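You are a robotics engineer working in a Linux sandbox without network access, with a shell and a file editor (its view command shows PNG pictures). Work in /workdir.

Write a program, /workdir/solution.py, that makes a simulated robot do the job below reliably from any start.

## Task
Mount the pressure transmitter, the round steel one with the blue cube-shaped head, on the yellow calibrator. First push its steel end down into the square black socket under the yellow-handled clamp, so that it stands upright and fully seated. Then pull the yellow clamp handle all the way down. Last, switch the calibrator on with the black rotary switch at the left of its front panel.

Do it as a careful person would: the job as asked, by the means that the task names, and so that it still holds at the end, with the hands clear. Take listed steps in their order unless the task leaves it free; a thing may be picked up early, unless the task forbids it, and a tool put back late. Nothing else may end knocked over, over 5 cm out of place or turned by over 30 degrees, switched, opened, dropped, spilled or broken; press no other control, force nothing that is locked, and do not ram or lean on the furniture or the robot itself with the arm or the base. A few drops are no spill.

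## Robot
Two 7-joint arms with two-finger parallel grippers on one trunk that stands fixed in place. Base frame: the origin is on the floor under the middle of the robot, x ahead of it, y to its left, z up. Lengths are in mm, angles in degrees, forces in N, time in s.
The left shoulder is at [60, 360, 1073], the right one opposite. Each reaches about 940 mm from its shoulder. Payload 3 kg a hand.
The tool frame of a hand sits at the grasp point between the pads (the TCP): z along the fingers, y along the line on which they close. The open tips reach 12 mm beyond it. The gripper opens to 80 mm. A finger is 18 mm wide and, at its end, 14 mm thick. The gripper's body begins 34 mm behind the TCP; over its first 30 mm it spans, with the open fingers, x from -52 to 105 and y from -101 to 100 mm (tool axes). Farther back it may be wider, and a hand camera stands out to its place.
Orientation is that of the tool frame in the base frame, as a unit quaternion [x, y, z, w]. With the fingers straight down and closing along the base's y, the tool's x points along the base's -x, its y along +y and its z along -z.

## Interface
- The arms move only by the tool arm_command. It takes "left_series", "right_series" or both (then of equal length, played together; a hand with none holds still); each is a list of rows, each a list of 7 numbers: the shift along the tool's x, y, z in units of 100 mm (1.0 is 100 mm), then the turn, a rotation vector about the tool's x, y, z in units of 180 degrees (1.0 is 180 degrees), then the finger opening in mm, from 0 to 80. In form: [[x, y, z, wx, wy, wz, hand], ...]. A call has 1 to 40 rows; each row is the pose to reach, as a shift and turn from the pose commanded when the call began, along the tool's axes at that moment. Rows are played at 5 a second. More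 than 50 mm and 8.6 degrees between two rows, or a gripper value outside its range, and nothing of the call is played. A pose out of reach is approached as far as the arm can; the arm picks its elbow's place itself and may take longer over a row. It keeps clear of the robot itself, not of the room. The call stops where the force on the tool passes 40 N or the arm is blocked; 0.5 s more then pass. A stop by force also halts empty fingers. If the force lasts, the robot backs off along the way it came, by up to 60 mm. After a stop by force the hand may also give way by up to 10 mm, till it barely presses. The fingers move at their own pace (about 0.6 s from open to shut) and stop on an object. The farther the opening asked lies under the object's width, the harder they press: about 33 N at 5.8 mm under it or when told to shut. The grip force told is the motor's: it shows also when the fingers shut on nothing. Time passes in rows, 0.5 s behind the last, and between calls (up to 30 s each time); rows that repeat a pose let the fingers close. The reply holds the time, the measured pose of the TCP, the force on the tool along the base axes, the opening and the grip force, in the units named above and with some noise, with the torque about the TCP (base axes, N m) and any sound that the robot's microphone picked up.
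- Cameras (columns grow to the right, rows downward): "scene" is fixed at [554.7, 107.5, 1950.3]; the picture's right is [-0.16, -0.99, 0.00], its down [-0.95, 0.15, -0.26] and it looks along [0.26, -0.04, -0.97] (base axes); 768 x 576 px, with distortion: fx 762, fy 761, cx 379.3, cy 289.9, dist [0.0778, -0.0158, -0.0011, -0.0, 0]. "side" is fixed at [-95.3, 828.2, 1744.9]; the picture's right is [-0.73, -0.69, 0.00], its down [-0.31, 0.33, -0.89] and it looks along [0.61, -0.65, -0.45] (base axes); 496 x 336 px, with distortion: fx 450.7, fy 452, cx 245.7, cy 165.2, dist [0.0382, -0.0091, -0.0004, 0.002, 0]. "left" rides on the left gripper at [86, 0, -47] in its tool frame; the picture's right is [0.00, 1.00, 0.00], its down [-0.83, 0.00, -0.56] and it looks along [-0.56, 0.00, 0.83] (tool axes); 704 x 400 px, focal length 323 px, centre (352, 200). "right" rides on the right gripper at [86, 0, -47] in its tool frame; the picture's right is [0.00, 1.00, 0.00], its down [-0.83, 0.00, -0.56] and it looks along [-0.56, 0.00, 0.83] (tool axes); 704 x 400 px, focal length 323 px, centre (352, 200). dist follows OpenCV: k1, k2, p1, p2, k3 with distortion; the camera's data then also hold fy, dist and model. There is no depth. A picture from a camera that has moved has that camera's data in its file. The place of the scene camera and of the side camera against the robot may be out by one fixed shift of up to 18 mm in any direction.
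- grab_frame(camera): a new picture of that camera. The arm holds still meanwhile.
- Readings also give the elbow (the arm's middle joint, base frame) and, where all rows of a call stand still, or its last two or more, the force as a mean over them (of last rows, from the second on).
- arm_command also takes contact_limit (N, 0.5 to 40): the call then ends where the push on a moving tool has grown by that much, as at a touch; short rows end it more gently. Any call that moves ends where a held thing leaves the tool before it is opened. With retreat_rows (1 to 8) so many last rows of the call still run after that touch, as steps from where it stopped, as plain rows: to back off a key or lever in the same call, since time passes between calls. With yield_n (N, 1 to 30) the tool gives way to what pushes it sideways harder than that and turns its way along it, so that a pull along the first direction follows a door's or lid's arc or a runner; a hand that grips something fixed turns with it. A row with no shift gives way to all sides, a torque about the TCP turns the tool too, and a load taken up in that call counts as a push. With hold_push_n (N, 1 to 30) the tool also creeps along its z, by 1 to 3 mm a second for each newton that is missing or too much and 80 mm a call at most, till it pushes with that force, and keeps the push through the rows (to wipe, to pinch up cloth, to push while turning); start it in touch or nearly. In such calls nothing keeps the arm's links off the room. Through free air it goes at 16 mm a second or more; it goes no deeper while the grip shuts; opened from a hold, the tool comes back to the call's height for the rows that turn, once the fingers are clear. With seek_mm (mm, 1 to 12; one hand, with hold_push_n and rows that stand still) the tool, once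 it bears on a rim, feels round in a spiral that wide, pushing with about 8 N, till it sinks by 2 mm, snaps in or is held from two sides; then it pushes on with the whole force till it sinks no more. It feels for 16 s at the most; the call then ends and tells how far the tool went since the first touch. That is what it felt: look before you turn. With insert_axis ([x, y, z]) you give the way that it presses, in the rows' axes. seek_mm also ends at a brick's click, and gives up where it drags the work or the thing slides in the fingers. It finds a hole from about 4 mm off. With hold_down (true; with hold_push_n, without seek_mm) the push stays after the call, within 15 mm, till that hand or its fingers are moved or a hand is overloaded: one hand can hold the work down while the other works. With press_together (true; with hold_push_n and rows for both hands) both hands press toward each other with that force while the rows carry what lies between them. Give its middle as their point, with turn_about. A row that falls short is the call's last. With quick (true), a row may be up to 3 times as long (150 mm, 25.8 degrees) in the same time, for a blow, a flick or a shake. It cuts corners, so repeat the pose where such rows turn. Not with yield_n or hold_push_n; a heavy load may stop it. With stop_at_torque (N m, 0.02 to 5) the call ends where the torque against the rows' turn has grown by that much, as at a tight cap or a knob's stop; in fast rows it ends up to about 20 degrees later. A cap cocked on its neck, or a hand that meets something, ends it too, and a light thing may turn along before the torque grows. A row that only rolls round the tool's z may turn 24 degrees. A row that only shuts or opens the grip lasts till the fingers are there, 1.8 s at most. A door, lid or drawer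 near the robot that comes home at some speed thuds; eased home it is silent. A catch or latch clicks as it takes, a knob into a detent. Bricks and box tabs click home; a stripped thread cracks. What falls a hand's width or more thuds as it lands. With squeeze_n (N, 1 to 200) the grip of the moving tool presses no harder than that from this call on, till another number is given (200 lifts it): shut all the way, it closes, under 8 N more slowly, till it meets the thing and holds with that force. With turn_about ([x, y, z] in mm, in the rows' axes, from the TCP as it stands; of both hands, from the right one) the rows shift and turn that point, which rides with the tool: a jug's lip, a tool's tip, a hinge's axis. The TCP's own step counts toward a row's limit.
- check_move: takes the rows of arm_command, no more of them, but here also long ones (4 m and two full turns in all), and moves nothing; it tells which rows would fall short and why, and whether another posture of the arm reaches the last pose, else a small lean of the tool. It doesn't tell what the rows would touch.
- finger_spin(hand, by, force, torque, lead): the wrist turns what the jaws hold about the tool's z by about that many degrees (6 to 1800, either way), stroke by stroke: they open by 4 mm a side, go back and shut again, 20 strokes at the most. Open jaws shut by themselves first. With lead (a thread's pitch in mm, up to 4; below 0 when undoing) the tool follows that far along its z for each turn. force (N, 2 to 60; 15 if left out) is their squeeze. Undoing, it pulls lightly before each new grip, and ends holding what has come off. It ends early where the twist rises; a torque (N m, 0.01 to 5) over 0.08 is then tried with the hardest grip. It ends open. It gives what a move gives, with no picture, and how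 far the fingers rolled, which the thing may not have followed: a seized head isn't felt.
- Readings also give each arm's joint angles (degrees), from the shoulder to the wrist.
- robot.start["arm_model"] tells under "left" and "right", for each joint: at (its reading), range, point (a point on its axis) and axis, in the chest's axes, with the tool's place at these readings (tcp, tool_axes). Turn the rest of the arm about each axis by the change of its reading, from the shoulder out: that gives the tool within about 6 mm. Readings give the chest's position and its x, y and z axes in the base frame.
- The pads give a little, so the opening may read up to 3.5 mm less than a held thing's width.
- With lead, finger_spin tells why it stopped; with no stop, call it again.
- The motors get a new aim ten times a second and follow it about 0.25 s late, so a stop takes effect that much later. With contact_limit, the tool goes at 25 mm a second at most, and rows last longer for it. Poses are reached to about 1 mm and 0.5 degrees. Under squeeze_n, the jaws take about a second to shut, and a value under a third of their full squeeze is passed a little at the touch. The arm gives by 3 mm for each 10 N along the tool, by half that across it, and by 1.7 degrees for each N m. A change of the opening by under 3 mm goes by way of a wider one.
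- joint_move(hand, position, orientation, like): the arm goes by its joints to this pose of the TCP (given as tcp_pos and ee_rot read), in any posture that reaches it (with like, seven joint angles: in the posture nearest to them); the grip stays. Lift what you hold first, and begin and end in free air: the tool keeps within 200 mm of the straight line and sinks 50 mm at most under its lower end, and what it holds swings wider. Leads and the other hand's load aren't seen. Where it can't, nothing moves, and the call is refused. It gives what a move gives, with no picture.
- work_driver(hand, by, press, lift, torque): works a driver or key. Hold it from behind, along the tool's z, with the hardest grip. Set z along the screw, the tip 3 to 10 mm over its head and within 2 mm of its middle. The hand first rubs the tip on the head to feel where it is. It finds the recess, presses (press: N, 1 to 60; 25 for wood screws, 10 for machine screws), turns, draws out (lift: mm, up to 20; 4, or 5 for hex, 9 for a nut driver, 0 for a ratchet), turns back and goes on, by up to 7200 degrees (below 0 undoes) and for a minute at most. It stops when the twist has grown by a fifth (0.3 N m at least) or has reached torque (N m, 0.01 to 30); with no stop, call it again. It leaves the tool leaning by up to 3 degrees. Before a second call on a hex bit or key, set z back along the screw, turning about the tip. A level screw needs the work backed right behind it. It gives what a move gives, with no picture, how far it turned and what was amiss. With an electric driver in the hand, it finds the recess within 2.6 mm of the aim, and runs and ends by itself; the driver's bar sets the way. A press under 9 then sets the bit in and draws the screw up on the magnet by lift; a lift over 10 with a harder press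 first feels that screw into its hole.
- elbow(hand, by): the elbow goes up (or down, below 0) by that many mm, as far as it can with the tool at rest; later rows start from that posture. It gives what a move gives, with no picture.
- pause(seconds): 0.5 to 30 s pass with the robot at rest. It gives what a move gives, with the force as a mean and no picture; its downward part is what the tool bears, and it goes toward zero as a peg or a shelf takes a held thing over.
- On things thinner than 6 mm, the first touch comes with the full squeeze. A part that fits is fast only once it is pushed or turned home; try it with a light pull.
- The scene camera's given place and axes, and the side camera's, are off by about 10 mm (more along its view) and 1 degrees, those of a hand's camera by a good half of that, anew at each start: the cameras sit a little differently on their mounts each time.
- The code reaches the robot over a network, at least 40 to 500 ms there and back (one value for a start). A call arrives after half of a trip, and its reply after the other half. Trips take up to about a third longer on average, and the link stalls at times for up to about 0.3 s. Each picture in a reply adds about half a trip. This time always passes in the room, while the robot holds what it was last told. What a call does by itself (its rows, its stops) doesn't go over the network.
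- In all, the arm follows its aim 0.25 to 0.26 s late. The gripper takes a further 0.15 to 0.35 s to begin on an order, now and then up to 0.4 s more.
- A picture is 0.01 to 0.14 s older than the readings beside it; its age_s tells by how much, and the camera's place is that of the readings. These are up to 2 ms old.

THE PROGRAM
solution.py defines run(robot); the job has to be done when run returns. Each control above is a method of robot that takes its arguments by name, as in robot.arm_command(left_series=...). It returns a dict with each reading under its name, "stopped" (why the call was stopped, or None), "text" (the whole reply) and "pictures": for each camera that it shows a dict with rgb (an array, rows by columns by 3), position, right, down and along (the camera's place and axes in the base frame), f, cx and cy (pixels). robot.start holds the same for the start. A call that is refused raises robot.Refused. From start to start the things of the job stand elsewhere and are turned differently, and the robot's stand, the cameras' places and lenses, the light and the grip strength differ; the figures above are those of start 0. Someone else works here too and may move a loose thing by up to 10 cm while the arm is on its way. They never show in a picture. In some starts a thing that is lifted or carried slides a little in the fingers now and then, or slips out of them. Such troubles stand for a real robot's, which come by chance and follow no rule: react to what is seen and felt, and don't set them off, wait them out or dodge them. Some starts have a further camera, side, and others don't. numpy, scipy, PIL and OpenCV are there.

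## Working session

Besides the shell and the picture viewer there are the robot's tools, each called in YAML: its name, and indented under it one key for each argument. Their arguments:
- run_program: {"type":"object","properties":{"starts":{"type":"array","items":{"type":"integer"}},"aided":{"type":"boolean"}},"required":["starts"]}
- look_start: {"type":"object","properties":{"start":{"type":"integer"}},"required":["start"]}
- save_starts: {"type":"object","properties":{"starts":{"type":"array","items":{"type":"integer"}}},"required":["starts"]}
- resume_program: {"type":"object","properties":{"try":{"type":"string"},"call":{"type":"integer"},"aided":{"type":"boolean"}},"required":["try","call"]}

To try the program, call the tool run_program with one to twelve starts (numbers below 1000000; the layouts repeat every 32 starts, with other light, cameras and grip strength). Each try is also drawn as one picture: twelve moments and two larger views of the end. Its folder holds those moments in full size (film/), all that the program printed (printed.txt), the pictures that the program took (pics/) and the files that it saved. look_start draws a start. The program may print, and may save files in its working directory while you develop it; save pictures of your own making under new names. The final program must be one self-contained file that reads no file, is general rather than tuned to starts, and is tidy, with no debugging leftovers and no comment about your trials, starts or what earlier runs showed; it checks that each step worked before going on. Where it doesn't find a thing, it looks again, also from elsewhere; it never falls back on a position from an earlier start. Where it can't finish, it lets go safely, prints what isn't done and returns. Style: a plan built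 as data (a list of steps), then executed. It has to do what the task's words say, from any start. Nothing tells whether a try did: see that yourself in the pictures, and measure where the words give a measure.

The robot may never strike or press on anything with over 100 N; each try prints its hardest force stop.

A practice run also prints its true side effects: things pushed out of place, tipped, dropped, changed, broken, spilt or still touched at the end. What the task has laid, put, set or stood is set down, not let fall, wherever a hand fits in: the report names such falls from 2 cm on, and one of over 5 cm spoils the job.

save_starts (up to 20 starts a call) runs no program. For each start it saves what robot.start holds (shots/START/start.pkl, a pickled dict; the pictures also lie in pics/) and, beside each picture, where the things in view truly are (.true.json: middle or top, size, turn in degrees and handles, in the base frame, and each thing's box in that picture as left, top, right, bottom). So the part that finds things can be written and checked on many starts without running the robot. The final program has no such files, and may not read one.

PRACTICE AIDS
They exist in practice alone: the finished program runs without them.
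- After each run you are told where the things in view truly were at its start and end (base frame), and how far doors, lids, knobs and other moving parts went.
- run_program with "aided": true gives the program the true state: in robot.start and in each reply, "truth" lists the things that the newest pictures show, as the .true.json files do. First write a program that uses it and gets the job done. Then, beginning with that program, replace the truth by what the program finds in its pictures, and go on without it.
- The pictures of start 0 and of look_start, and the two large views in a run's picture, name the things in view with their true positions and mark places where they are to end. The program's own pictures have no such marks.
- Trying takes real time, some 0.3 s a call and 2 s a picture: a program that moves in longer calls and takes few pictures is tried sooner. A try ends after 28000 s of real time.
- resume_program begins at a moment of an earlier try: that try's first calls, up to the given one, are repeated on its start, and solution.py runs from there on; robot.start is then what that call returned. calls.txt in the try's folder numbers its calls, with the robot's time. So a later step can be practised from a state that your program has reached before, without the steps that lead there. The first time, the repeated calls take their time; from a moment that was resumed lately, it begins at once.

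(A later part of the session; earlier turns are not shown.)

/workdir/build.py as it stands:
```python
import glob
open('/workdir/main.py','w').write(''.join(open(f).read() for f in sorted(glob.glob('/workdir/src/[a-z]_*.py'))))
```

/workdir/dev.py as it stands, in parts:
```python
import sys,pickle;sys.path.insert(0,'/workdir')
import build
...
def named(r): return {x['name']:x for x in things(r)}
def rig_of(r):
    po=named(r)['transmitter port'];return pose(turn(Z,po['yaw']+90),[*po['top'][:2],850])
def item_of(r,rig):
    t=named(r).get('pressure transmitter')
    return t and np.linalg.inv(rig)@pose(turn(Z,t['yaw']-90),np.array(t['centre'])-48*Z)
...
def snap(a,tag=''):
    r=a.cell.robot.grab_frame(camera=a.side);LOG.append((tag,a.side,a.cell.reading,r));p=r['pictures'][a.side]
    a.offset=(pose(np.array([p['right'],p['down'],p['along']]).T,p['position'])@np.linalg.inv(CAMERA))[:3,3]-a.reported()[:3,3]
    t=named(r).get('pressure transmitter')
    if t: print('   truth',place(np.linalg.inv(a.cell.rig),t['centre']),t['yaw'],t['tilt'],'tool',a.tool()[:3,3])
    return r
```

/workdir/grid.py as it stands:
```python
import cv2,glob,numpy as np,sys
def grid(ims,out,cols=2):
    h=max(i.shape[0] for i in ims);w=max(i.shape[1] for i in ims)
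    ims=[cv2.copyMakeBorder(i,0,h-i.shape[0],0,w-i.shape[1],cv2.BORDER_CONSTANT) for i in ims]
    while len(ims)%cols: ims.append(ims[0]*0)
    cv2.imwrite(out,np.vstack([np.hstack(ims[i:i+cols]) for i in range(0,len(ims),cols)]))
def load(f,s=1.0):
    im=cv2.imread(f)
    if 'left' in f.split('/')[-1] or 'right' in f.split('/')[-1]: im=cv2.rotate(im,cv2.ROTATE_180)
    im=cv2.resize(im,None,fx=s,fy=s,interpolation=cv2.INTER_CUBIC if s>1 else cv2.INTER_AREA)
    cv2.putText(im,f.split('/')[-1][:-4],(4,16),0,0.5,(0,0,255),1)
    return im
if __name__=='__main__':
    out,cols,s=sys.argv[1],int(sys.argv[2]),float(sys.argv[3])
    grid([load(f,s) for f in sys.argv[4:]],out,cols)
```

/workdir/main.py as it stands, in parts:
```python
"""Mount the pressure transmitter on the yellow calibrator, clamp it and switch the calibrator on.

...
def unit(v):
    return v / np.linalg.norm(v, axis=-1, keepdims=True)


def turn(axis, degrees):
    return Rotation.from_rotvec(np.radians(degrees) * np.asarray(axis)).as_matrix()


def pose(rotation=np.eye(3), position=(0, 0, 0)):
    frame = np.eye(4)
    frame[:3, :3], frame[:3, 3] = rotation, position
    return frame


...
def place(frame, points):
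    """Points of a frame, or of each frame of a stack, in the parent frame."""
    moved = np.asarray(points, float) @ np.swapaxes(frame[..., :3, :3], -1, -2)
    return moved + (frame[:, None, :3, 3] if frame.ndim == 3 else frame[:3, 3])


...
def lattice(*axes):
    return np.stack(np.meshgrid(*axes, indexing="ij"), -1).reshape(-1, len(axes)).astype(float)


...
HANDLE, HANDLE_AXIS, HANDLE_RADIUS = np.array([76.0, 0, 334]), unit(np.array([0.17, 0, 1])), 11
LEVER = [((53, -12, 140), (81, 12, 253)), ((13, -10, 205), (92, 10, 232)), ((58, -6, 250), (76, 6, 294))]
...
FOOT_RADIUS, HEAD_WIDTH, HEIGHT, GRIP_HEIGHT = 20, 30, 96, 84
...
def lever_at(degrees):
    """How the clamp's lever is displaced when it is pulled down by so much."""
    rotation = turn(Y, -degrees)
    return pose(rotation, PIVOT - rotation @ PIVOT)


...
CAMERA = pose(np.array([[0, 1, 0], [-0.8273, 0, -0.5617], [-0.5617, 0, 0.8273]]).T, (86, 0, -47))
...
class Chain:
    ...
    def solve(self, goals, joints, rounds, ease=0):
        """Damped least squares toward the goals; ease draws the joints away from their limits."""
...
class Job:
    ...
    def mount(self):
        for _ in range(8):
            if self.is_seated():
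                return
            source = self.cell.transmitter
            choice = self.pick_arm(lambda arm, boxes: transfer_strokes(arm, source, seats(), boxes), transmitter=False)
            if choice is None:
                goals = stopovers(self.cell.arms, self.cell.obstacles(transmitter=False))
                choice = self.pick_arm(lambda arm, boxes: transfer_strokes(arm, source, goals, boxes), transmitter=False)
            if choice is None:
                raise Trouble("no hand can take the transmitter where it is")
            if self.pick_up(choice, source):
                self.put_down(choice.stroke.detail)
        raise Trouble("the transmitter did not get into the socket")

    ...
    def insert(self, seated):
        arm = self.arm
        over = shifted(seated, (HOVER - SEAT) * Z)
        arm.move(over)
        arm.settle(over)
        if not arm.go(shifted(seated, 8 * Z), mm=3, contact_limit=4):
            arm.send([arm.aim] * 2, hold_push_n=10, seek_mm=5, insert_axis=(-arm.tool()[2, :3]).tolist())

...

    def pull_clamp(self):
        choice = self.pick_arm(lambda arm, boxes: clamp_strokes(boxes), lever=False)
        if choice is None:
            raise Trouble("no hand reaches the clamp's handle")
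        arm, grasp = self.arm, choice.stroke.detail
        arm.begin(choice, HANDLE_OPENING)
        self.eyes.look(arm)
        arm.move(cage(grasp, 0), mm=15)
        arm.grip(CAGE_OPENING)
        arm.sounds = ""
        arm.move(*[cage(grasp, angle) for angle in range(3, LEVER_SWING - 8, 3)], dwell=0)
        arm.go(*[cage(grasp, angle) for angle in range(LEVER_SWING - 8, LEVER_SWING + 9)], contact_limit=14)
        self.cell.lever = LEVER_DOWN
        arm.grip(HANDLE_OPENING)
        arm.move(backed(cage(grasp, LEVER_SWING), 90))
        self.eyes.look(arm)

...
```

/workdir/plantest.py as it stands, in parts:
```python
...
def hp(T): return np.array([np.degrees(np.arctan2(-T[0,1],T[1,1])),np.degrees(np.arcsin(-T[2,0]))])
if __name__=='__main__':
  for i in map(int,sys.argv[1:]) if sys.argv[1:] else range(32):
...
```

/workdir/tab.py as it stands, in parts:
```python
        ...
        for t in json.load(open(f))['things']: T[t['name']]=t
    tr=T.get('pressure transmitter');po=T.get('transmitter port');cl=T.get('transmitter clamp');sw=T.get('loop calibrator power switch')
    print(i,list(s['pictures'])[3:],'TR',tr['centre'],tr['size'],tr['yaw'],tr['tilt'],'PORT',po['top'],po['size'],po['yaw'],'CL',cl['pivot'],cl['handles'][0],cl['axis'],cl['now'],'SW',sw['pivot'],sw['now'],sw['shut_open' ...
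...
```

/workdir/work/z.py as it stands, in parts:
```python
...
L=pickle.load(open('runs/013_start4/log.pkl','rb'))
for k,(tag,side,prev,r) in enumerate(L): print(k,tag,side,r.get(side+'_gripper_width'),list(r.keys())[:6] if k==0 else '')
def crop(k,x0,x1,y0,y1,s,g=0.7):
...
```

```bash
cd /workdir; cat > src/c_sight.py <<'E'


# ---------------------------------------------------------------- how things look

Solid = namedtuple("Solid", "corners radius colour")   # a convex hull, padded by the radius
Marks = namedtuple("Marks", "points pixels normals colours blur owners")
Fit = namedtuple("Fit", "state cover share count")     # share: how much of the outline was found

BLACK, YELLOW, BLUE, STEEL, HIDING = range(5)


def block(low, high, radius=0, colour=HIDING):
    return Solid(lattice(*zip(np.add(low, radius), np.subtract(high, radius))), radius, colour)


def rod(a, b, radius, colour):
    return Solid(np.array([a, b], float), radius, colour)


def prism(a, b, radius, sides, colour, first=0):
    """A prism about the line from a to b, which runs along x or along z."""
    axis = unit(np.subtract(b, a))
    ring = [turn(axis, first + 360 * k / sides) @ Y * radius for k in range(sides)]
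    return Solid(np.r_[np.add(a, ring), np.add(b, ring)], 0, colour)


def mirrored(*solids):
    return [solid._replace(corners=solid.corners * [1, side, 1]) for solid in solids for side in (1, -1)]


RIG_SOLIDS = [
    block((-32, -28, 12), (-24.5, 28, 30), 1.5, BLACK),                 # walls of the socket
    block((24.5, -28, 12), (32, 28, 30), 1.5, BLACK),
    *mirrored(block((-32, 20.5, 12), (32, 28, 30), 1.5, BLACK),
              block((135, 102, 2), (160, 112, 152), 3, BLACK),          # corner guards
              block((322, 102, 2), (345, 112, 152), 3, BLACK),
              block((57, 13, 12), (83, 28, 166))),                      # posts
    block((139, -55, 90), (140, 55, 120), 0, BLACK),                    # frame of the display
    rod((240, -45, 192), (240, 45, 192), 7, BLACK),                     # carrying handle
    prism((122, -68, 50), (139, -68, 50), 14, 12, BLACK),               # pressure dial
    prism((130, 75, 45), (139, 75, 45), 12, 12, BLACK),                 # base of the switch
    block((143, -105, 4), (340, 105, 150), 4, YELLOW),
    block((140, -103, 0), (143, 103, 150)),                             # front panel
    block((116, 62, 29), (130, 88, 61)),                                # bar of the switch
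    block((55, -38, 120), (85, 38, 168)),                               # bolts of the clamp
]
LEVER_SOLIDS = [rod((71, 0, 300), (81, 0, 361), HANDLE_RADIUS, YELLOW), *[block(*box) for box in LEVER]]
HEAD_MIDDLE = np.array([0, 0, 81.0])
TRANSMITTER_SOLIDS = [
    block((-15, -15, 66), (15, 15, 96), 3, BLUE),
    prism((15, 0, 81), (29, 0, 81), 8, 8, BLACK),                       # cable gland
    prism((0, 0, 14), (0, 0, 66), 16, 16, STEEL),
    prism((0, 0, 0), (0, 0, 14), FOOT_RADIUS, 6, STEEL, 30),
]
PAD = block((-9, 0, -9), (9, 9, 9), 0, BLACK)


def finger_solids(opening, *solids):
    return mirrored(*[solid._replace(corners=solid.corners + opening / 2 * Y) for solid in solids])


def ray_entries(frames, solids, eye, rays):
    """How far along each ray it meets the box around each solid, for each frame; inf if it does not."""
    rotations = frames[..., :3, :3]
    origins = np.einsum("...j,...jk->...k", eye - frames[..., :3, 3], rotations).astype(np.float32)
    rates = 1 / (np.swapaxes(rotations, -1, -2) @ rays.T + 1e-9).astype(np.float32)
    entries = []
    for corners, radius, _ in solids:
        a = (corners.min(0) - radius - origins).astype(np.float32)[..., None] * rates
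        b = (corners.max(0) + radius - origins).astype(np.float32)[..., None] * rates
        enter, leave = np.minimum(a, b).max(-2), np.maximum(a, b).min(-2)
        entries.append(np.where((enter < leave) & (leave > 0), enter, np.inf))
    return np.array(entries)


def ramp(values, low, high):
    return np.clip((values - low) / (high - low), 0, 1)


# ---------------------------------------------------------------- pictures

class View:
    """One picture, free of distortion, and the camera's pose as it was given (base frame)."""

    def __init__(self, camera, picture, opening=None):
        self.camera, self.opening = camera, opening
        self.given = pose(np.array([picture[axis] for axis in ("right", "down", "along")]).T, picture["position"])
        self.focal = np.array([picture["f"], picture.get("fy", picture["f"])])
        self.centre = np.array([picture["cx"], picture["cy"]]) - 0.5
        self.screens = []       # (pose in the camera's frame, solids) of what may hide other things
        rgb = np.asarray(picture["rgb"], np.float32)
        self.size = np.array(rgb.shape[1::-1])
        if picture.get("dist") is not None:
            matrix = np.c_[np.r_[np.diag(self.focal), [[0, 0]]], [*self.centre, 1]]
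            maps = cv2.initUndistortRectifyMap(matrix, np.array(picture["dist"], float), None, matrix,
                                               rgb.shape[1::-1], cv2.CV_32FC1)
            rgb = cv2.remap(rgb, *maps, cv2.INTER_LINEAR, borderMode=cv2.BORDER_REPLICATE)
        red, green, blue = cv2.split(cv2.GaussianBlur(rgb / np.percentile(rgb, 70), (0, 0), 0.6))
        self.light = (red + green + blue) / 3
        self.coolness = (blue - red) / (blue + red + 0.05)
        blueness = ramp((blue - green) / (blue + green + 0.05), 0.07, 0.13) * ramp(self.coolness, 0.2, 0.32)
        self.masks = np.array([ramp(self.light, 0.68, 0.48) * (1 - blueness), ramp(self.coolness, -0.13, -0.25),
                               blueness, 1 - blueness])
        self.shades = np.array([-self.light, red - blue, 2 * blue - green - red, self.light + 2 * (red - blue)])

    def project(self, points):
        return self.centre + self.focal * points[..., :2] / np.maximum(points[..., 2:], 1)

    def rays(self, pixels):
        return unit(np.c_[(pixels - self.centre) / self.focal, np.ones(len(pixels))])

    def shows(self, pixels, margin=0):
        return ((pixels >= margin) & (pixels <= self.size - 1 - margin)).all(-1)

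    def sample(self, image, pixels):
        return ndimage.map_coordinates(image, [pixels[..., 1], pixels[..., 0]], order=1, mode="nearest")

    def depths(self, points, bodies):
        """For each solid of the bodies, how much nearer than each point the ray to it meets that solid."""
        entries = [ray_entries(frame, solids, np.zeros(3), unit(points)) for frame, solids in bodies]
        return np.linalg.norm(points, axis=1) - np.concatenate([np.full((1, len(points)), np.inf), *entries])

    def outline(self, frame, solids):
        """Marks along the visible outlines of solids that stand at this pose in the camera's frame."""
        found = [np.zeros((0, 7))]
        for owner, (corners, radius, colour) in enumerate(solids):
            corners = place(frame, corners)
            if colour == HIDING or corners[:, 2].min() < 15:
                continue
            hull = corners[cv2.convexHull(np.float32(self.project(corners)), returnPoints=False)[:, 0]]
            for a, b in zip(hull, np.roll(hull, -1, 0)):
                count = int(min(np.linalg.norm(self.project(a) - self.project(b)) / 5 + 0.4, 25))
                if count:
                    outward = unit(np.cross(b, a))
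                    points = a + (np.arange(count)[:, None] + 0.7) / (count + 0.4) * (b - a) + radius * outward
                    found.append(np.c_[points, np.tile([*outward, owner], (count, 1))])
        points, outward, owners = np.split(np.concatenate(found), [3, 6], axis=1)
        owners = owners[:, 0].astype(int)
        colours = np.array([solid.colour for solid in solids])
        beside = points + outward * (0.3 + 1.5 * points[:, 2:] / self.focal[0])
        ahead = self.depths(beside, [(frame, solids)])[1:]
        others = np.arange(len(solids))[:, None] != owners
        hidden = (ahead > 3) | (np.isfinite(ahead) & (colours[:, None] == colours[owners]))
        pixels = self.project(points)
        good = self.shows(pixels, 4) & ~(hidden & others).any(0) & (self.depths(beside, self.screens).max(0) < 3)
        return Marks(place(np.linalg.inv(frame), points[good]), pixels[good], unit(outward[good, :2] / self.focal),
                     colours[owners[good]], np.hypot(0.6, 0.4 * self.focal[0] / points[good, 2]), owners[good])

    def edges(self, marks, offsets):
        """How strongly the picture shows each mark's kind of edge at these offsets along its normal."""
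        strengths = np.zeros((len(marks.pixels), len(offsets)))
        for colour in set(marks.colours):
            own = marks.colours == colour
            normals = marks.normals[own, None]
            line = marks.pixels[own, None] + offsets[:, None] * normals
            step = self.sample(self.shades[colour], line - normals) - self.sample(self.shades[colour], line + normals)
            inside = self.sample(self.masks[colour], line - 2 * normals)
            strengths[own] = (np.abs(step) if colour == STEEL else np.maximum(step, 0)) * inside
        return strengths


def nearest_edges(strengths, offsets):
    """For each row, where its best peak near the middle lies, and how far that can be trusted."""
    before, here, after = strengths[:, :-2], strengths[:, 1:-1], strengths[:, 2:]
    merit = np.where((here > before) & (here >= after), here * np.exp(-(offsets[1:-1] / 2.5) ** 2), 0)
    at = np.arange(len(merit)), merit.argmax(1)
    shift = (after - before)[at] / np.maximum(2 * (2 * here - before - after)[at], 1e-6)
    return offsets[1:-1][at[1]] + np.clip(shift, -1, 1) * (offsets[1] - offsets[0]), ramp(merit[at], 0.05, 0.2)


def best_draw(strengths, slopes, start):
    """Search a normal spread of states for the one that puts most marks on edges."""
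    random = np.random.default_rng(0)
    table, middle = ramp(strengths, 0.06, 0.25), strengths.shape[1] // 2
    centre, root = start, np.eye(len(start))
    for _ in range(9):
        blur = max(0.4 * np.median(np.linalg.norm(slopes @ root, axis=1)), 0.7)
        smooth = ndimage.gaussian_filter1d(table, blur, axis=1, mode="constant") * (1 + blur / 2)
        draws = centre + 1.2 * random.normal(size=(1200, len(start))) @ root.T
        columns = np.clip(np.rint((draws - start) @ slopes.T) + middle, 0, 2 * middle).astype(int)
        scores = np.minimum(smooth, 1)[np.arange(len(table)), columns].sum(1) - 0.6 * (draws ** 2).sum(1)
        elite = draws[np.argsort(-scores)[:60]]
        centre, root = elite.mean(0), np.linalg.cholesky(np.cov(elite.T) + 1e-6 * np.eye(len(start)))
    return centre


def fit(mean, cover, shown):
    """Correct a normally spread guess till outlines fall on the edges in the pictures.

    shown(state) lists what is to be seen, as (view, pose in the camera's frame, solids).
    """
    root = np.linalg.cholesky(cover)
    draw = np.zeros(len(mean))
    for searching in (True, True, False, False, False):
        state = mean + root @ draw
        sights = [(view, view.outline(frame, solids)) for view, frame, solids in shown(state)]
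        blur = np.concatenate([marks.blur for _, marks in sights])
        if len(blur) < 6:
            return Fit(mean, cover, 0, 0)

        def moved(change):
            return np.concatenate([((view.project(place(frame, marks.points)) - marks.pixels) * marks.normals).sum(1)
                                   for (view, marks), (_, frame, _) in zip(sights, shown(state + change))])

        slopes = np.array([moved(column / 100) for column in root.T]).T * 100
        reach = int(np.clip(3.5 * np.linalg.norm(slopes, axis=1).max(), 5, 70))
        offsets = np.arange(-reach, reach + 1) if searching else np.arange(-4, 4.1, 0.5)
        strengths = np.concatenate([view.edges(marks, offsets) for view, marks in sights])
        if searching:
            draw = best_draw(strengths, slopes, draw)
            continue
        misses, trust = nearest_edges(strengths, offsets)
        for _ in range(3):
            agreement = trust / (1 + (misses / (1.5 * blur)) ** 2) ** 2
            weighted = slopes.T * agreement / (2 * blur) ** 2
            information = np.eye(len(mean)) + weighted @ slopes
            step = np.linalg.solve(information, weighted @ misses - draw)
            draw, misses = draw + step, misses - slopes @ step
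    share = np.mean((trust > 0.3) & (np.abs(misses) < 1.5 * blur))
    return Fit(mean + root @ draw, root @ np.linalg.solve(information, root.T), share, len(blur))


def nudged(frame, change):
    """The frame shifted and turned in its own axes (mm and degrees)."""
    return frame @ pose(turn(change[3:], 1), change[:3])
E
cat > work/data.py <<'E'
import sys;sys.path.insert(0,'/workdir')
import glob,pickle,re,cv2
from dev import *
from grid import grid
def logs(pat='01[0-9]'):
    for d in sorted(glob.glob(f'/workdir/runs/{pat}_start*/log.pkl')):
        L=pickle.load(open(d,'rb'));n=int(re.search(r'start(\d+)',d)[1])
        F=next(rig_of(r) for _,_,_,r in L if 'transmitter port' in named(r))
        yield d.split('/')[-2],n,L,F
def vw(e):
    tag,side,prev,r=e;v=View(side,r['pictures'][side],float(prev[side+'_gripper_width']));v.rgb=r['pictures'][side]['rgb'];v.tag=tag;return v
def draw(v,items,s=2,flip=True):
    im=cv2.resize(v.rgb[...,::-1],None,fx=s,fy=s,interpolation=cv2.INTER_CUBIC)
    off=np.arange(-4,4.1,.5)
    for m in items:
        if not len(m.pixels): continue
        miss,tr=nearest_edges(v.edges(m,off),off)
        for p,n,mi,t,b in zip(m.pixels,m.normals,miss,tr,m.blur):
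            c=(0,0,255) if t<.3 else (0,255,0) if abs(mi)<1.5*b else (255,0,255)
            q=((p+.5)*s-.5)*16;cv2.circle(im,tuple(q.astype(int)),22,c,-1,cv2.LINE_AA,4)
            if t>=.3: cv2.line(im,tuple(q.astype(int)),tuple((q+n*mi*s*16).astype(int)),c,1,cv2.LINE_AA,4)
    return cv2.rotate(im,cv2.ROTATE_180) if flip else im
E
cat > work/t1.py <<'E'
from data import *
import time,main
FING=[block((-9,0,-9),(9,14,12)),block((-10.5,8,-40),(10.5,24,-9))]
out={}
for name,n,L,F in logs():
    errs={}
    for side in sorted({e[1] for e in L}):
        mean=np.zeros(12);cover=np.diag(np.r_[.4,.4,.1,.01,.01,.02,4,4,4,.4,.4,.4]**2)
        sh=[]
        for e in L:
            if e[1]!=side: continue
            v=vw(e);t=item_of(e[3],F)
            def shown(s):
                cam=np.linalg.inv(nudged(v.given,s[6:]));rig=cam@nudged(F,s[:6])
                v.screens=[(np.linalg.inv(nudged(CAMERA,s[6:])),finger_solids(v.opening,*FING))]+([(rig@t,TRANSMITTER_SOLIDS)] if t is not None else [])
                return [(v,rig,RIG_SOLIDS)]
            t0=time.time();f=fit(mean,cover,shown);mean,cover=f.state,f.cover;sh.append(f'{f.share:.2f}/{f.count}')
        errs[side]=mean
        print(name,side,mean[[0,1,5]].round(1),mean[6:9].round(1),mean[9:].round(2).tolist(),*sh,round(time.time()-t0,2))
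    out[name]=errs
pickle.dump(out,open('/workdir/work/errs.pkl','wb'))
E
python3 work/t1.py
```

```text
010_start25 right [-0.9  1.5 -0. ] [-0.8 -6.5 -6.2] [-0.23, 0.49, 0.02] 0.72/204 0.63/115 0.84/135 0.69/210 0.43/180 0.12/91 0.14/119 0.61/172 0.71/178 0.44/149 0.56/162 0.72/181 0.70/208 0.63/141 0.87/155 0.71/213 0.06
011_start29 right [-1.7 -0.9  0. ] [ 2.8 -2.8 -0. ] [-0.63, 0.41, -0.26] 0.64/131 0.28/47 0.45/141 0.48/143 0.74/186 0.64/143 0.61/135 0.75/187 0.64/137 0.62/136 0.76/185 0.59/145 0.57/141 0.73/188 0.69/160 0.63/137 0.66/216 0.63/136 0.62/138 0.77/185 0.06
012_start0 left [-0.5 -0.2 -0. ] [-3.2 -1.7 11.3] [-0.44, -0.28, 0.07] 0.54/188 0.59/219 0.34/167 0.84/68 0.48/84 0.45/166 0.00/0 0.91/53 0.24/196 0.21/177 0.27/194 0.06
012_start13 right [1. 1. 0.] [-2.5  3.3  2.4] [0.46, -0.23, 0.03] 0.70/207 0.86/145 0.31/212 0.02/112 0.43/44 0.41/68 0.47/140 0.43/102 0.39/147 0.50/187 0.00/0 0.17/36 0.17/144 0.12/96 0.20/120 0.05
012_start5 left [ 0.  -0.3  0. ] [-3.4 -0.3  4.1] [0.42, 1.28, 0.03] 0.59/127 0.54/191 0.39/195 0.24/172 0.49/194 0.06
012_start5 right [-0.3 -0.3 -0. ] [-1.2  1.4 10.7] [-0.49, 0.12, -0.22] 0.59/217 0.69/148 0.74/266 0.54/125 0.41/115 0.59/197 0.13/150 0.37/170 0.05
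012_start7 left [0.7 0.  0. ] [-1.3 -1.5  7.2] [0.28, -0.36, 0.07] 0.76/148 0.55/231 0.42/246 0.02/131 0.25/119 0.29/193 0.09/180 0.05/85 0.19/204 0.14/170 0.22/200 0.06
013_start1 left [0.2 0.8 0. ] [2.1 0.8 9.4] [-0.71, 0.08, -0.03] 0.51/184 0.52/229 0.47/215 0.43/148 0.19/59 0.55/152 0.00/0 0.03/31 0.11/207 0.02/187 0.11/207 0.06
013_start10 left [ 0.5 -0.  -0. ] [ 1.  -4.2  6.1] [-0.52, 0.06, 0.85] 0.74/151 0.53/229 0.15/143 0.11/72 0.37/140 0.32/173 0.21/175 0.03/86 0.04/193 0.04/178 0.09/193 0.06
013_start2 left [0.7 0.5 0. ] [ 2.5 -3.6  2.4] [-0.81, 0.45, 0.63] 0.71/150 0.54/229 0.46/153 0.03/74 0.25/170 0.29/199 0.08/181 0.07/87 0.03/202 0.03/186 0.06/196 0.06
013_start3 left [-0.2  0.3  0. ] [-3.   3.  10.3] [-0.59, 0.23, 0.05] 0.70/155 0.57/230 0.38/95 0.00/44 0.28/125 0.28/188 0.13/180 0.33/84 0.17/196 0.11/179 0.19/195 0.07
013_start4 left [1.1 0.  0. ] [6.4 3.8 9.4] [-0.17, -0.05, 0.82] 0.75/157 0.53/229 0.29/178 0.21/96 0.43/134 0.48/211 0.21/178 0.20/84 0.21/204 0.22/189 0.21/205 0.07
013_start6 left [-0.6  0.1  0. ] [-0.3 -4.1  5.8] [-0.52, 0.22, 0.38] 0.54/185 0.50/229 0.23/137 0.12/42 0.13/177 0.58/186 0.48/232 0.08
013_start8 right [ 0.6 -0.  -0. ] [-1.  -3.7 11.3] [0.58, 0.27, 0.13] 0.75/205 0.82/147 0.53/169 0.66/140 0.83/106 0.70/188 0.21/146 0.37/147 0.58/114 0.49/77 0.59/110 0.06
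013_start9 left [0.7 0.2 0. ] [-1.7  0.2  0.4] [0.16, -0.17, 0.21] 0.70/149 0.53/227 0.00/0 0.00/0 0.50/167 0.41/188 0.20/175 0.33/79 0.18/219 0.12/175 0.12/223 0.08
```

```bash
cd /workdir; cat > work/t2.py <<'E'
from data import *
FING=[block((-9,0,-9),(9,14,12)),block((-10.5,8,-40),(10.5,24,-9))]
errs=pickle.load(open('/workdir/work/errs.pkl','rb'));ims=[]
want=[a.split(':') for a in sys.argv[1:]]
for name,n,L,F in logs():
    for k,e in enumerate(L):
        if [str(n),str(k)] not in want: continue
        v=vw(e);t=item_of(e[3],F);s=errs[name][e[1]]
        cam=np.linalg.inv(nudged(v.given,s[6:]));rig=cam@nudged(F,s[:6]);tool=np.linalg.inv(nudged(CAMERA,s[6:]))
        pads=v.outline(tool,finger_solids(v.opening,PAD))
        v.screens=[(tool,finger_solids(v.opening,*FING))]
        it=[v.outline(rig@t,TRANSMITTER_SOLIDS)] if t is not None else []
        v.screens+=([(rig@t,TRANSMITTER_SOLIDS)] if t is not None else [])
        ims.append(draw(v,[v.outline(rig,RIG_SOLIDS),pads,*it,v.outline(rig,LEVER_SOLIDS)]))
grid(ims,'/workdir/work/a.png',1)
E
python3 work/t2.py 25:0 25:3
```

```text
(no output)
```

View /workdir/work/a.png

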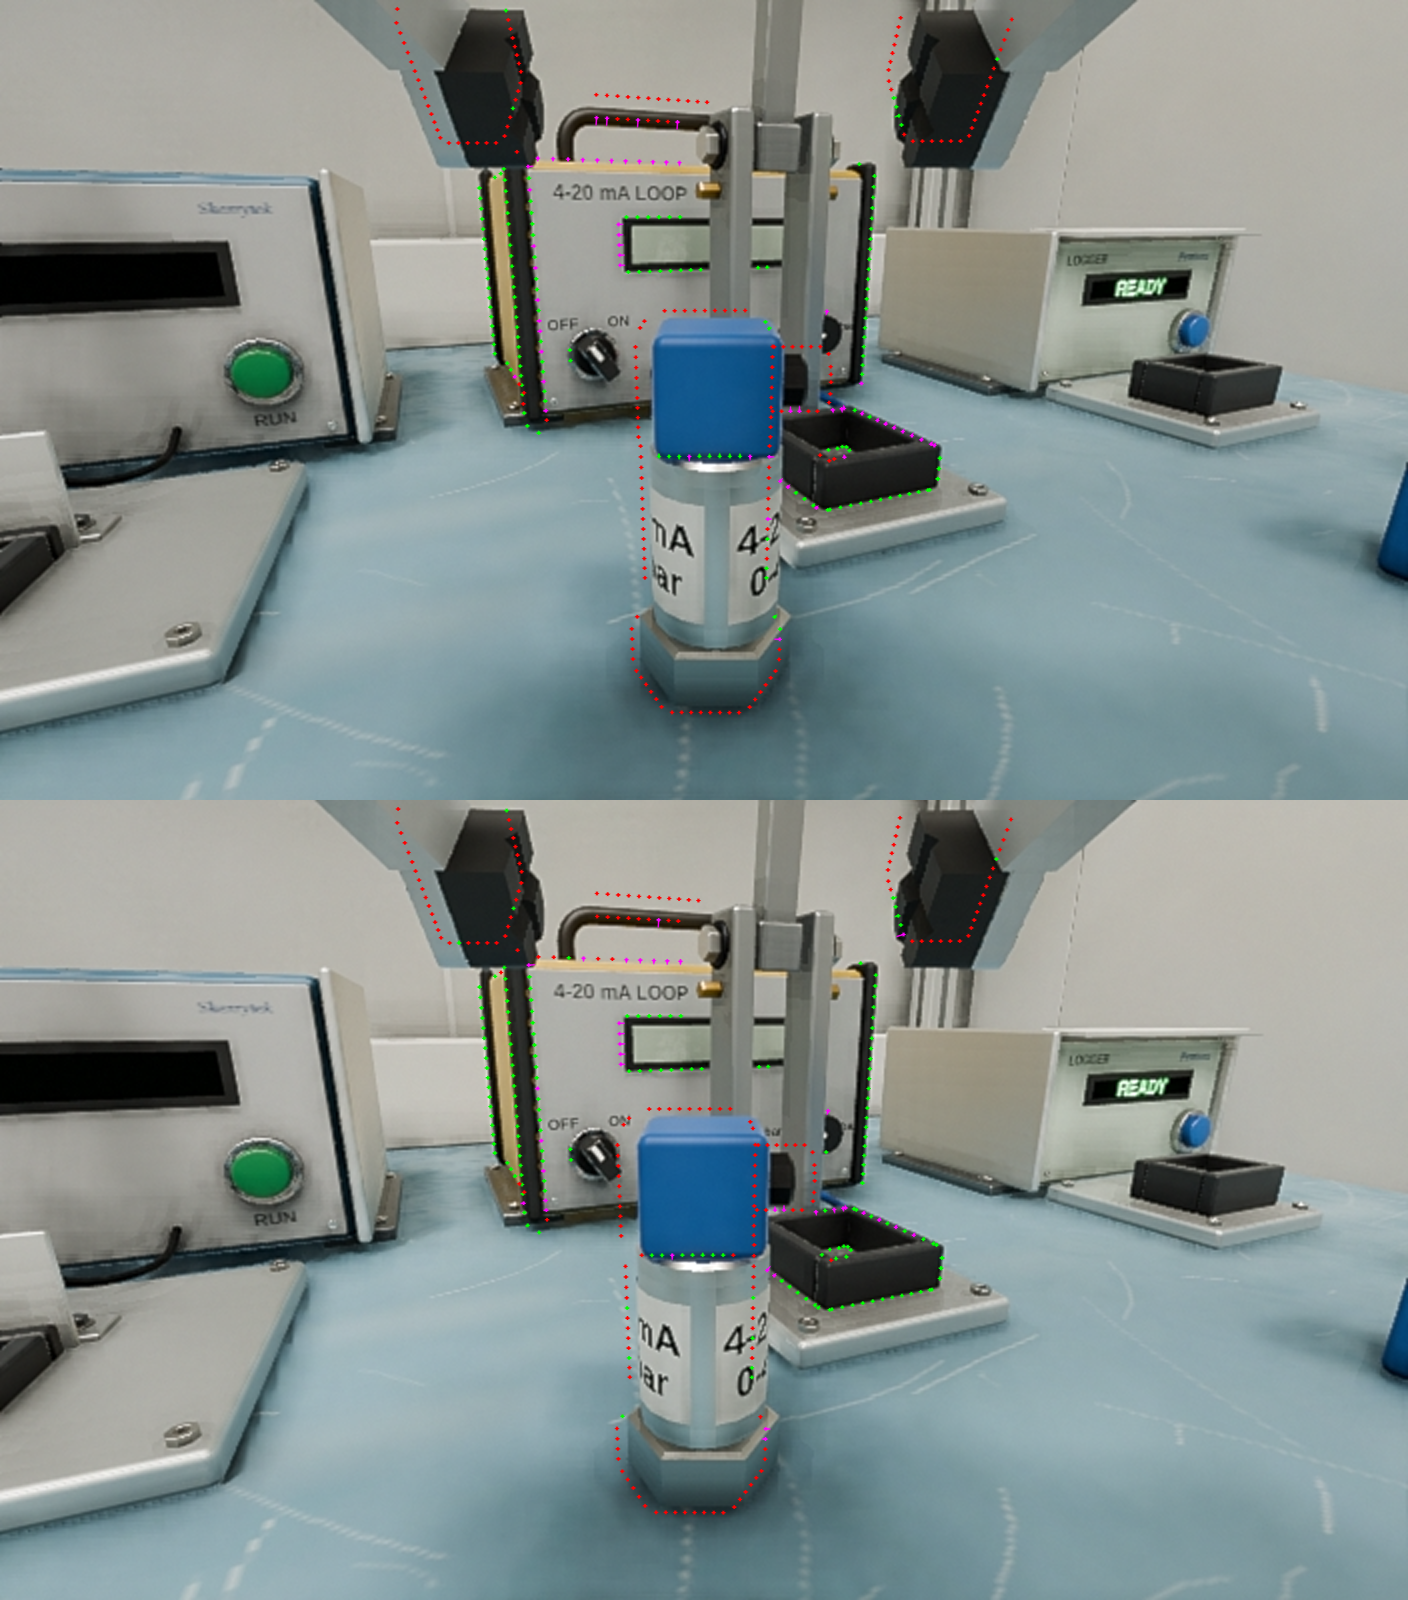

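```bash
cd /workdir; cat > work/ba2.py <<'E'
from data import *
import scipy.sparse as sp,scipy.sparse.linalg as spl,os,json
P0=dict(so_u=32,so_v=28,si_u=24.5,si_v=20.5,s_top=30,s_bot=12,s_r=1.5,
 g_u0=135,g_u1=157,g_v0=102,g_v1=111,g_z0=5,g_z1=151,g_r=3,r_u0=320,r_u1=343,
 l_u=139,l_v0=-54,l_v1=54,l_z0=90,l_z1=120,c_u=240,c_z=181,c_r=7,
 d_u=122,d_v=-68,d_z=50,d_r=14,w_u=130,w_r=12,y_u1=340,y_v=105,y_z=149,
 h_u0=71,h_u1=81,h_r=11,h_z1=361,t_w=15,t_z0=66,t_z1=96,t_r=3,n_x=25,n_z=81,n_r=8,b_r=15,f_r=19,f_z=14,f_z0=0,
 p_x0=-9,p_x1=9,p_y=9,p_z0=-5,p_z1=12)
names=list(P0)
def model(p):
    g=dict(zip(names,p));globals().update(g)
    rig=[block((-so_u,-so_v,s_bot),(-si_u,so_v,s_top),s_r,BLACK),block((si_u,-so_v,s_bot),(so_u,so_v,s_top),s_r,BLACK),
     *mirrored(block((-so_u,si_v,s_bot),(so_u,so_v,s_top),s_r,BLACK),block((g_u0,g_v0,g_z0),(g_u1,g_v1,g_z1),g_r,BLACK),block((r_u0,g_v0,g_z0),(r_u1,g_v1,g_z1),g_r,BLACK),block((57,13,12),(83,28,166))),
     block((l_u,l_v0,l_z0),(l_u+1,l_v1,l_z1),0,BLACK),rod((c_u,-45,c_z),(c_u,45,c_z),c_r,BLACK),prism((d_u,d_v,d_z),(139,d_v,d_z),d_r,12,BLACK),prism((w_u,75,45),(139,75,45),w_r,12,BLACK),
     block((143,-y_v,4),(y_u1,y_v,y_z),4,YELLOW),block((140,-103,0),(143,103,150)),block((116,62,29),(130,88,61)),block((55,-38,120),(85,38,168))]
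    lev=[rod((h_u0,0,300),(h_u1,0,h_z1),h_r,YELLOW),*[block(*b) for b in LEVER]]
    it=[block((-t_w,-t_w,t_z0),(t_w,t_w,t_z1),t_r,BLUE),prism((15,0,n_z),(n_x,0,n_z),n_r,8,BLACK),prism((0,0,f_z),(0,0,t_z0),b_r,16,STEEL),prism((0,0,f_z0),(0,0,f_z),f_r,6,STEEL,30)]
    return dict(rig=rig,lev=lev,it=it,pad=block((p_x0,2,p_z0),(p_x1,p_y,p_z1),0,BLACK))
def solids(M,k,v): return finger_solids(v.opening,M['pad']) if k=='pad' else M[k]
FING=[block((-9,0,-9),(9,14,12)),block((-10.5,8,-40),(10.5,24,-9))]
V=[];idx={};N=len(names);sig=[6.]*N
def var(key,s):
    global N
    if key not in idx: idx[key]=np.arange(N,N+len(s));N+=len(s);sig.extend(s)
    return idx[key]
for name,n,L,F in logs():
    for k,e in enumerate(L):
        v=vw(e);v.name,v.k,v.F,v.t=name,k,F,item_of(e[3],F);T=named(e[3])
        v.lev=T['transmitter clamp'].get('angle',T['transmitter clamp'].get('turned_to')) if 'transmitter clamp' in T else None
        v.up=v.tag in('look_at','pick_up','put_down') and not any(x[0]=='pull_clamp' for x in L[:k]) or (v.tag=='pull_clamp' and L[k+1][0]=='pull_clamp')
        if v.t is not None and T['pressure transmitter']['tilt']>0.6: v.t=None;continue
        v.ii=np.r_[var((name,'rig'),[.35,.35,.01,.002,.002,.01]),var((name,e[1]),[4,4,4,.4,.4,.4]),var((name,k,'it'),[.4,.4,.3,.15,.15,.4]),var((name,k,'open'),[.15])]
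        V.append(v)
sig=np.array(sig);x0=np.zeros(N);x0[:len(names)]=list(P0.values());x=x0.copy()
if os.path.exists('/workdir/work/ba2.pkl'):
    old=pickle.load(open('/workdir/work/ba2.pkl','rb'))
    for k,i in idx.items():
        if k in old: x[i]=old[k]
    for i,k in enumerate(names): x[i]=old.get(k,x[i])
for a in sys.argv[3:]:
    k,val=a.split('=');x[names.index(k)]=float(val)
def frames(v,s):
    cam=np.linalg.inv(nudged(v.given,s[6:12]));rig=cam@nudged(v.F,s[:6])
    f=dict(rig=rig,pad=np.linalg.inv(nudged(CAMERA,s[6:12])),lev=rig@lever_at(0 if v.up else 85))
    if v.t is not None: f['it']=nudged(cam@v.F@v.t,s[12:18])
    return f
def marks(v,M,f):
    out={};v.screens=[(f['it'],M['it'])] if 'it' in f else []
    m=v.outline(f['pad'],solids(M,'pad',v));keep=np.abs(m.points[:,1])>v.opening/2+2.2;out['pad']=Marks(*[a[keep] for a in m])
    base=[(f['pad'],finger_solids(v.opening,*FING))]
    for k in f:
        if k!='pad':
            v.screens=base+[(f[j],M[j]) for j in f if j not in(k,'pad')];out[k]=v.outline(f[k],M[k])
    return out
if __name__=='__main__':
  for it,R in enumerate(map(float,sys.argv[1].split(','))):
    M=model(x[:len(names)]);Ms=[model(x[:len(names)]+.01*d) for d in np.eye(len(names))]
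    H=np.diag(1/sig**2);g=(x0-x)/sig**2;stat={}
    for v in V:
        s=x[v.ii];f=frames(v,s);fs=[frames(v,s+.01*d) for d in np.eye(len(s))[:18]]
        for k,m in marks(v,M,f).items():
            if not len(m.pixels): continue
            off=np.arange(-2*R-1,2*R+1.1,.5);S=v.edges(m,off);miss,tr=nearest_edges(S,off*2.5/max(R*1.3,2.5));miss*=max(R*1.3,2.5)/2.5
            J=np.zeros((len(miss),len(names)+len(s)))
            for j,ff in enumerate(fs): J[:,len(names)+j]=((v.project(place(ff[k],m.points))-m.pixels)*m.normals).sum(1)*100
            pc=place(f[k],m.points);n3=unit(np.c_[m.normals,-(m.normals*pc[:,:2]/pc[:,2:]).sum(1)])@f[k][:3,:3]
            gain=np.stack([((v.project(place(f[k],m.points+.01*d))-m.pixels)*m.normals).sum(1)*100 for d in np.eye(3)],1)
            if k=='pad': J[:,-1]=gain[:,1]*np.sign(m.points[:,1])/2;miss=miss-J[:,-1]*s[-1]
            S0=solids(M,k,v);S1=[solids(m2,k,v) for m2 in Ms]
            for o in set(m.owners):
                sel=m.owners==o;so=S0[o];core=m.points[sel]-so.radius*n3[sel]
                W=np.c_[core,np.ones(sel.sum())]@np.linalg.pinv(np.c_[so.corners,np.ones(len(so.corners))],1e-9)
                for j in range(len(names)):
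                    dc=S1[j][o].corners-so.corners;dr=S1[j][o].radius-so.radius
                    if dr or dc.any(): J[sel,j]=((W@dc+dr*n3[sel])*gain[sel]).sum(1)*100
                stat.setdefault((k,o),[]).append(np.c_[miss[sel],tr[sel]])
            w=tr/(1+(miss/(R*.6*m.blur/.9))**2)**2/(2*m.blur)**2*np.where(m.colours==STEEL,.3,1)
            ii=np.r_[np.arange(len(names)),v.ii];H[np.ix_(ii,ii)]+=(J.T*w)@J;g[ii]+=(J.T*w)@miss
    x=x+np.linalg.solve(H,g)*float(sys.argv[2])
  sd=np.sqrt(np.diag(np.linalg.inv(H)))
  print(' '.join(f'{k}={x[i]:.1f}({sd[i]:.1f})' for i,k in enumerate(names)))
  for k in sorted(stat):
    a=np.vstack(stat[k]);ok=a[:,1]>.3;print(k[0],k[1],len(a),'found %.2f in1 %.2f med %.2f'%(ok.mean(),(ok&(abs(a[:,0])<1)).mean(),np.median(abs(a[ok,0]))),end=' | ')
  print()
  for k,i in idx.items():
    if k[1] in('left','right'): print(k,x[i][:3].round(1),x[i][3:].round(2).tolist(),x[idx[k[0],'rig']][:2].round(1))
  pickle.dump({**{k:x[i] for k,i in idx.items()},**dict(zip(names,x))},open('/workdir/work/ba2.pkl','wb'))
E
cat > work/t2.py <<'E'
import sys;want=[a.split(':') for a in sys.argv[1:]];sys.argv=sys.argv[:1]
from ba2 import *
M=model(x[:len(names)]);ims=[]
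for v in V:
    if [v.name.split('start')[1],str(v.k)] in want: ims.append(draw(v,marks(v,M,frames(v,x[v.ii])).values()))
grid(ims,'/workdir/work/a.png',1)
E
python3 - <<'E'
import pickle
L=pickle.load(open('/workdir/runs/013_start4/log.pkl','rb'))
t=L[2][3]['truth'];t=t['things'] if isinstance(t,dict) else t
for x in t:
    if 'transm' in x['name']: print(x)
E
time python3 work/ba2.py 12,12,10,8,8,6,6,5,4,4,3,3,2,2 1.3
```

```text
{'name': 'pressure transmitter', 'centre': [469.0, 233.0, 898.0], 'size': [40.0, 40.0, 96.0], 'yaw': 135.0, 'tilt': 0, 'foot_top_z': [850.0, 946.0]}
{'name': 'transmitter port', 'top': [757.0, 233.0, 862.0], 'size': [41.0, 49.0], 'yaw': -45.0}
{'name': 'transmitter clamp', 'centre': [806.0, 283.0, 1100.0], 'handles': [[810.0, 287.0, 1184.0]], 'moves': 'turns', 'axis': [-0.71, 0.71, 0.0], 'pivot': [806.0, 283.0, 1003.0], 'now': 85.0, 'shut_open': [0.0, 85.0]}
{'name': 'transmitter clamp head', 'centre': [782.0, 259.0, 1070.0], 'moves': 'slides', 'axis': [0.7, 0.7, 0.09], 'now': -0.0, 'shut_open': [0.0, 9.0]}
so_u=32.1(0.1) so_v=28.3(0.1) si_u=24.9(0.1) si_v=21.0(0.1) s_top=31.9(0.1) s_bot=12.8(0.1) s_r=1.2(0.2) g_u0=136.5(0.2) g_u1=163.9(0.2) g_v0=105.5(0.1) g_v1=114.9(0.1) g_z0=1.7(0.2) g_z1=155.4(0.2) g_r=4.3(0.4) r_u0=296.4(1.8) r_u1=321.8(0.3) l_u=138.4(0.1) l_v0=-54.8(0.1) l_v1=54.9(0.1) l_z0=91.9(0.1) l_z1=121.3(0.1) c_u=230.3(0.1) c_z=185.8(0.1) c_r=5.5(0.1) d_u=117.4(0.4) d_v=-67.7(0.1) d_z=51.1(0.1) d_r=12.9(0.1) w_u=135.8(1.2) w_r=12.9(0.1) y_u1=319.0(0.2) y_v=108.7(0.1) y_z=150.3(0.1) h_u0=70.9(0.1) h_u1=79.4(0.5) h_r=10.2(0.1) h_z1=354.7(2.8) t_w=14.9(0.0) t_z0=65.3(0.1) t_z1=96.3(0.1) t_r=3.6(0.3) n_x=20.7(0.2) n_z=77.0(0.1) n_r=11.0(0.1) b_r=17.4(0.0) f_r=21.1(0.1) f_z=15.5(0.9) f_z0=1.3(0.2) p_x0=-9.5(0.2) p_x1=9.8(0.1) p_y=9.0(0.1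) p_z0=-4.8(0.1) p_z1=9.3(0.1)
it 0 3325 found 0.95 in1 0.86 med 0.33 | it 1 1804 found 0.17 in1 0.07 med 1.08 | it 2 4344 found 0.82 in1 0.51 med 0.75 | it 3 2509 found 0.56 in1 0.39 med 0.56 | lev 0 854 found 0.91 in1 0.51 med 0.89 | pad 0 3813 found 0.92 in1 0.76 med 0.46 | pad 1 3840 found 0.97 in1 0.77 med 0.45 | rig 0 2304 found 0.95 in1 0.87 med 0.33 | rig 1 1544 found 0.86 in1 0.75 med 0.33 | rig 2 2165 found 0.93 in1 0.83 med 0.36 | rig 3 2119 found 0.95 in1 0.85 med 0.33 | rig 4 4011 found 0.96 in1 0.89 med 0.28 | rig 5 2029 found 0.96 in1 0.91 med 0.29 | rig 6 1403 found 0.97 in1 0.92 med 0.19 | rig 7 152 found 0.95 in1 0.76 med 0.45 | rig 10 3017 found 0.95 in1 0.90 med 0.26 | rig 11 949 found 0.98 in1 0.95 med 0.29 | rig 12 1110 found 0.94 in1 0.63 med 0.68 | rig 13 515 found 0.96 in1 0.63 med 0.71 | rig 14 2474 found 0.76 in1 0.71 med 0.37 | 
('010_start25', 'right') [  2.3  -4.4 -10.6] [-0.06, 0.01, -0.32] [-0.3 -0.1]
('011_start29', 'right') [2.7 0.2 0.6] [-0.35, 0.7, -0.42] [ 0.2 -0.7]
('012_start0', 'left') [-1.3 -0.5 11.3] [-0.45, -0.54, 0.27] [-0.5 -0.3]
('012_start13', 'right') [-4.8 -1.2 -2.6] [-0.2, -0.01, -0.02] [0.2 0.5]
('012_start5', 'right') [-1.3  2.7 10. ] [-0.47, 0.05, -0.2] [ 0.2 -0.7]
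('012_start5', 'left') [ 2.5 -4.5 -2.5] [-0.05, 0.49, -0.21] [ 0.2 -0.7]
('012_start7', 'left') [-0.6  1.6 -2.4] [0.72, -0.43, -0.17] [0.  0.2]
('013_start1', 'left') [0.9 5.5 5.7] [-0.22, 0.13, -0.55] [-0.2 -0.5]
('013_start10', 'left') [-1.5 -3.9 -0.7] [-0.5, 0.31, 0.4] [-0.2  0.1]
('013_start2', 'left') [ 6.3  3.2 -8. ] [0.05, -0.01, 0.37] [0.2 0.6]
('013_start3', 'left') [-3.8  6.9  2.3] [-0.23, 0.32, 0.02] [-0.1 -0.2]
('013_start4', 'left') [7.1 4.8 2. ] [-0.01, -0.07, 0.77] [0.3 0.2]
('013_start6', 'left') [ 0.1 -1.8 -0.2] [-0.34, 0.23, -0.12] [-0.1  0.3]
('013_start8', 'right') [-0.6 -1.4  6.9] [0.79, 0.28, 0.16] [-0.3  0.3]
('013_start9', 'left') [-2.2  1.8 -6.6] [0.34, -0.17, 0.06] [-0.1 -0.3]
real	0m57.967s
user	1m25.096s
sys	0m2.453s
```

```bash
cd /workdir; python3 work/ba2.py 3,2,2,1.5,1.5,1.5 1.3 | head -2; python3 work/t2.py 25:0 13:4 3:4
```

```text
so_u=32.1(0.1) so_v=28.3(0.1) si_u=25.0(0.1) si_v=21.0(0.1) s_top=32.0(0.1) s_bot=12.9(0.1) s_r=1.1(0.2) g_u0=136.1(0.2) g_u1=163.9(0.2) g_v0=105.3(0.1) g_v1=115.0(0.1) g_z0=1.6(0.2) g_z1=155.5(0.1) g_r=4.8(0.1) r_u0=315.9(3.9) r_u1=324.7(2.2) l_u=138.4(0.1) l_v0=-54.8(0.1) l_v1=54.9(0.1) l_z0=91.9(0.1) l_z1=121.4(0.1) c_u=230.4(0.1) c_z=185.8(0.1) c_r=5.5(0.1) d_u=116.9(0.4) d_v=-68.0(0.1) d_z=50.8(0.1) d_r=12.4(0.1) w_u=133.5(2.7) w_r=12.7(0.1) y_u1=319.0(0.2) y_v=108.8(0.1) y_z=150.4(0.1) h_u0=70.7(0.1) h_u1=79.6(0.5) h_r=10.2(0.1) h_z1=357.2(3.0) t_w=14.8(0.0) t_z0=65.4(0.1) t_z1=96.1(0.1) t_r=3.2(0.3) n_x=21.3(0.2) n_z=77.0(0.1) n_r=11.1(0.1) b_r=17.5(0.0) f_r=21.1(0.1) f_z=15.5(0.9) f_z0=1.4(0.2) p_x0=-9.7(0.2) p_x1=9.6(0.2) p_y=9.1(0.1) p_z0=-4.6(0.1) p_z1=9.5(0.1)
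it 0 3441 found 0.95 in1 0.84 med 0.33 | it 1 1832 found 0.16 in1 0.08 med 0.96 | it 2 4364 found 0.80 in1 0.52 med 0.69 | it 3 2496 found 0.54 in1 0.39 med 0.51 | lev 0 913 found 0.90 in1 0.49 med 0.92 | pad 0 3827 found 0.90 in1 0.78 med 0.43 | pad 1 3847 found 0.94 in1 0.77 med 0.40 | rig 0 2322 found 0.95 in1 0.87 med 0.32 | rig 1 1560 found 0.86 in1 0.76 med 0.31 | rig 2 2175 found 0.93 in1 0.83 med 0.34 | rig 3 2147 found 0.94 in1 0.85 med 0.33 | rig 4 3973 found 0.96 in1 0.88 med 0.29 | rig 5 2040 found 0.96 in1 0.90 med 0.29 | rig 6 1343 found 0.78 in1 0.22 med 2.57 | rig 7 145 found 0.68 in1 0.33 med 1.01 | rig 10 3089 found 0.95 in1 0.89 med 0.25 | rig 11 934 found 0.97 in1 0.92 med 0.28 | rig 12 1113 found 0.86 in1 0.65 med 0.46 | rig 13 536 found 0.97 in1 0.61 med 0.72 | rig 14 2684 found 0.74 in1 0.68 med 0.38 | 
```

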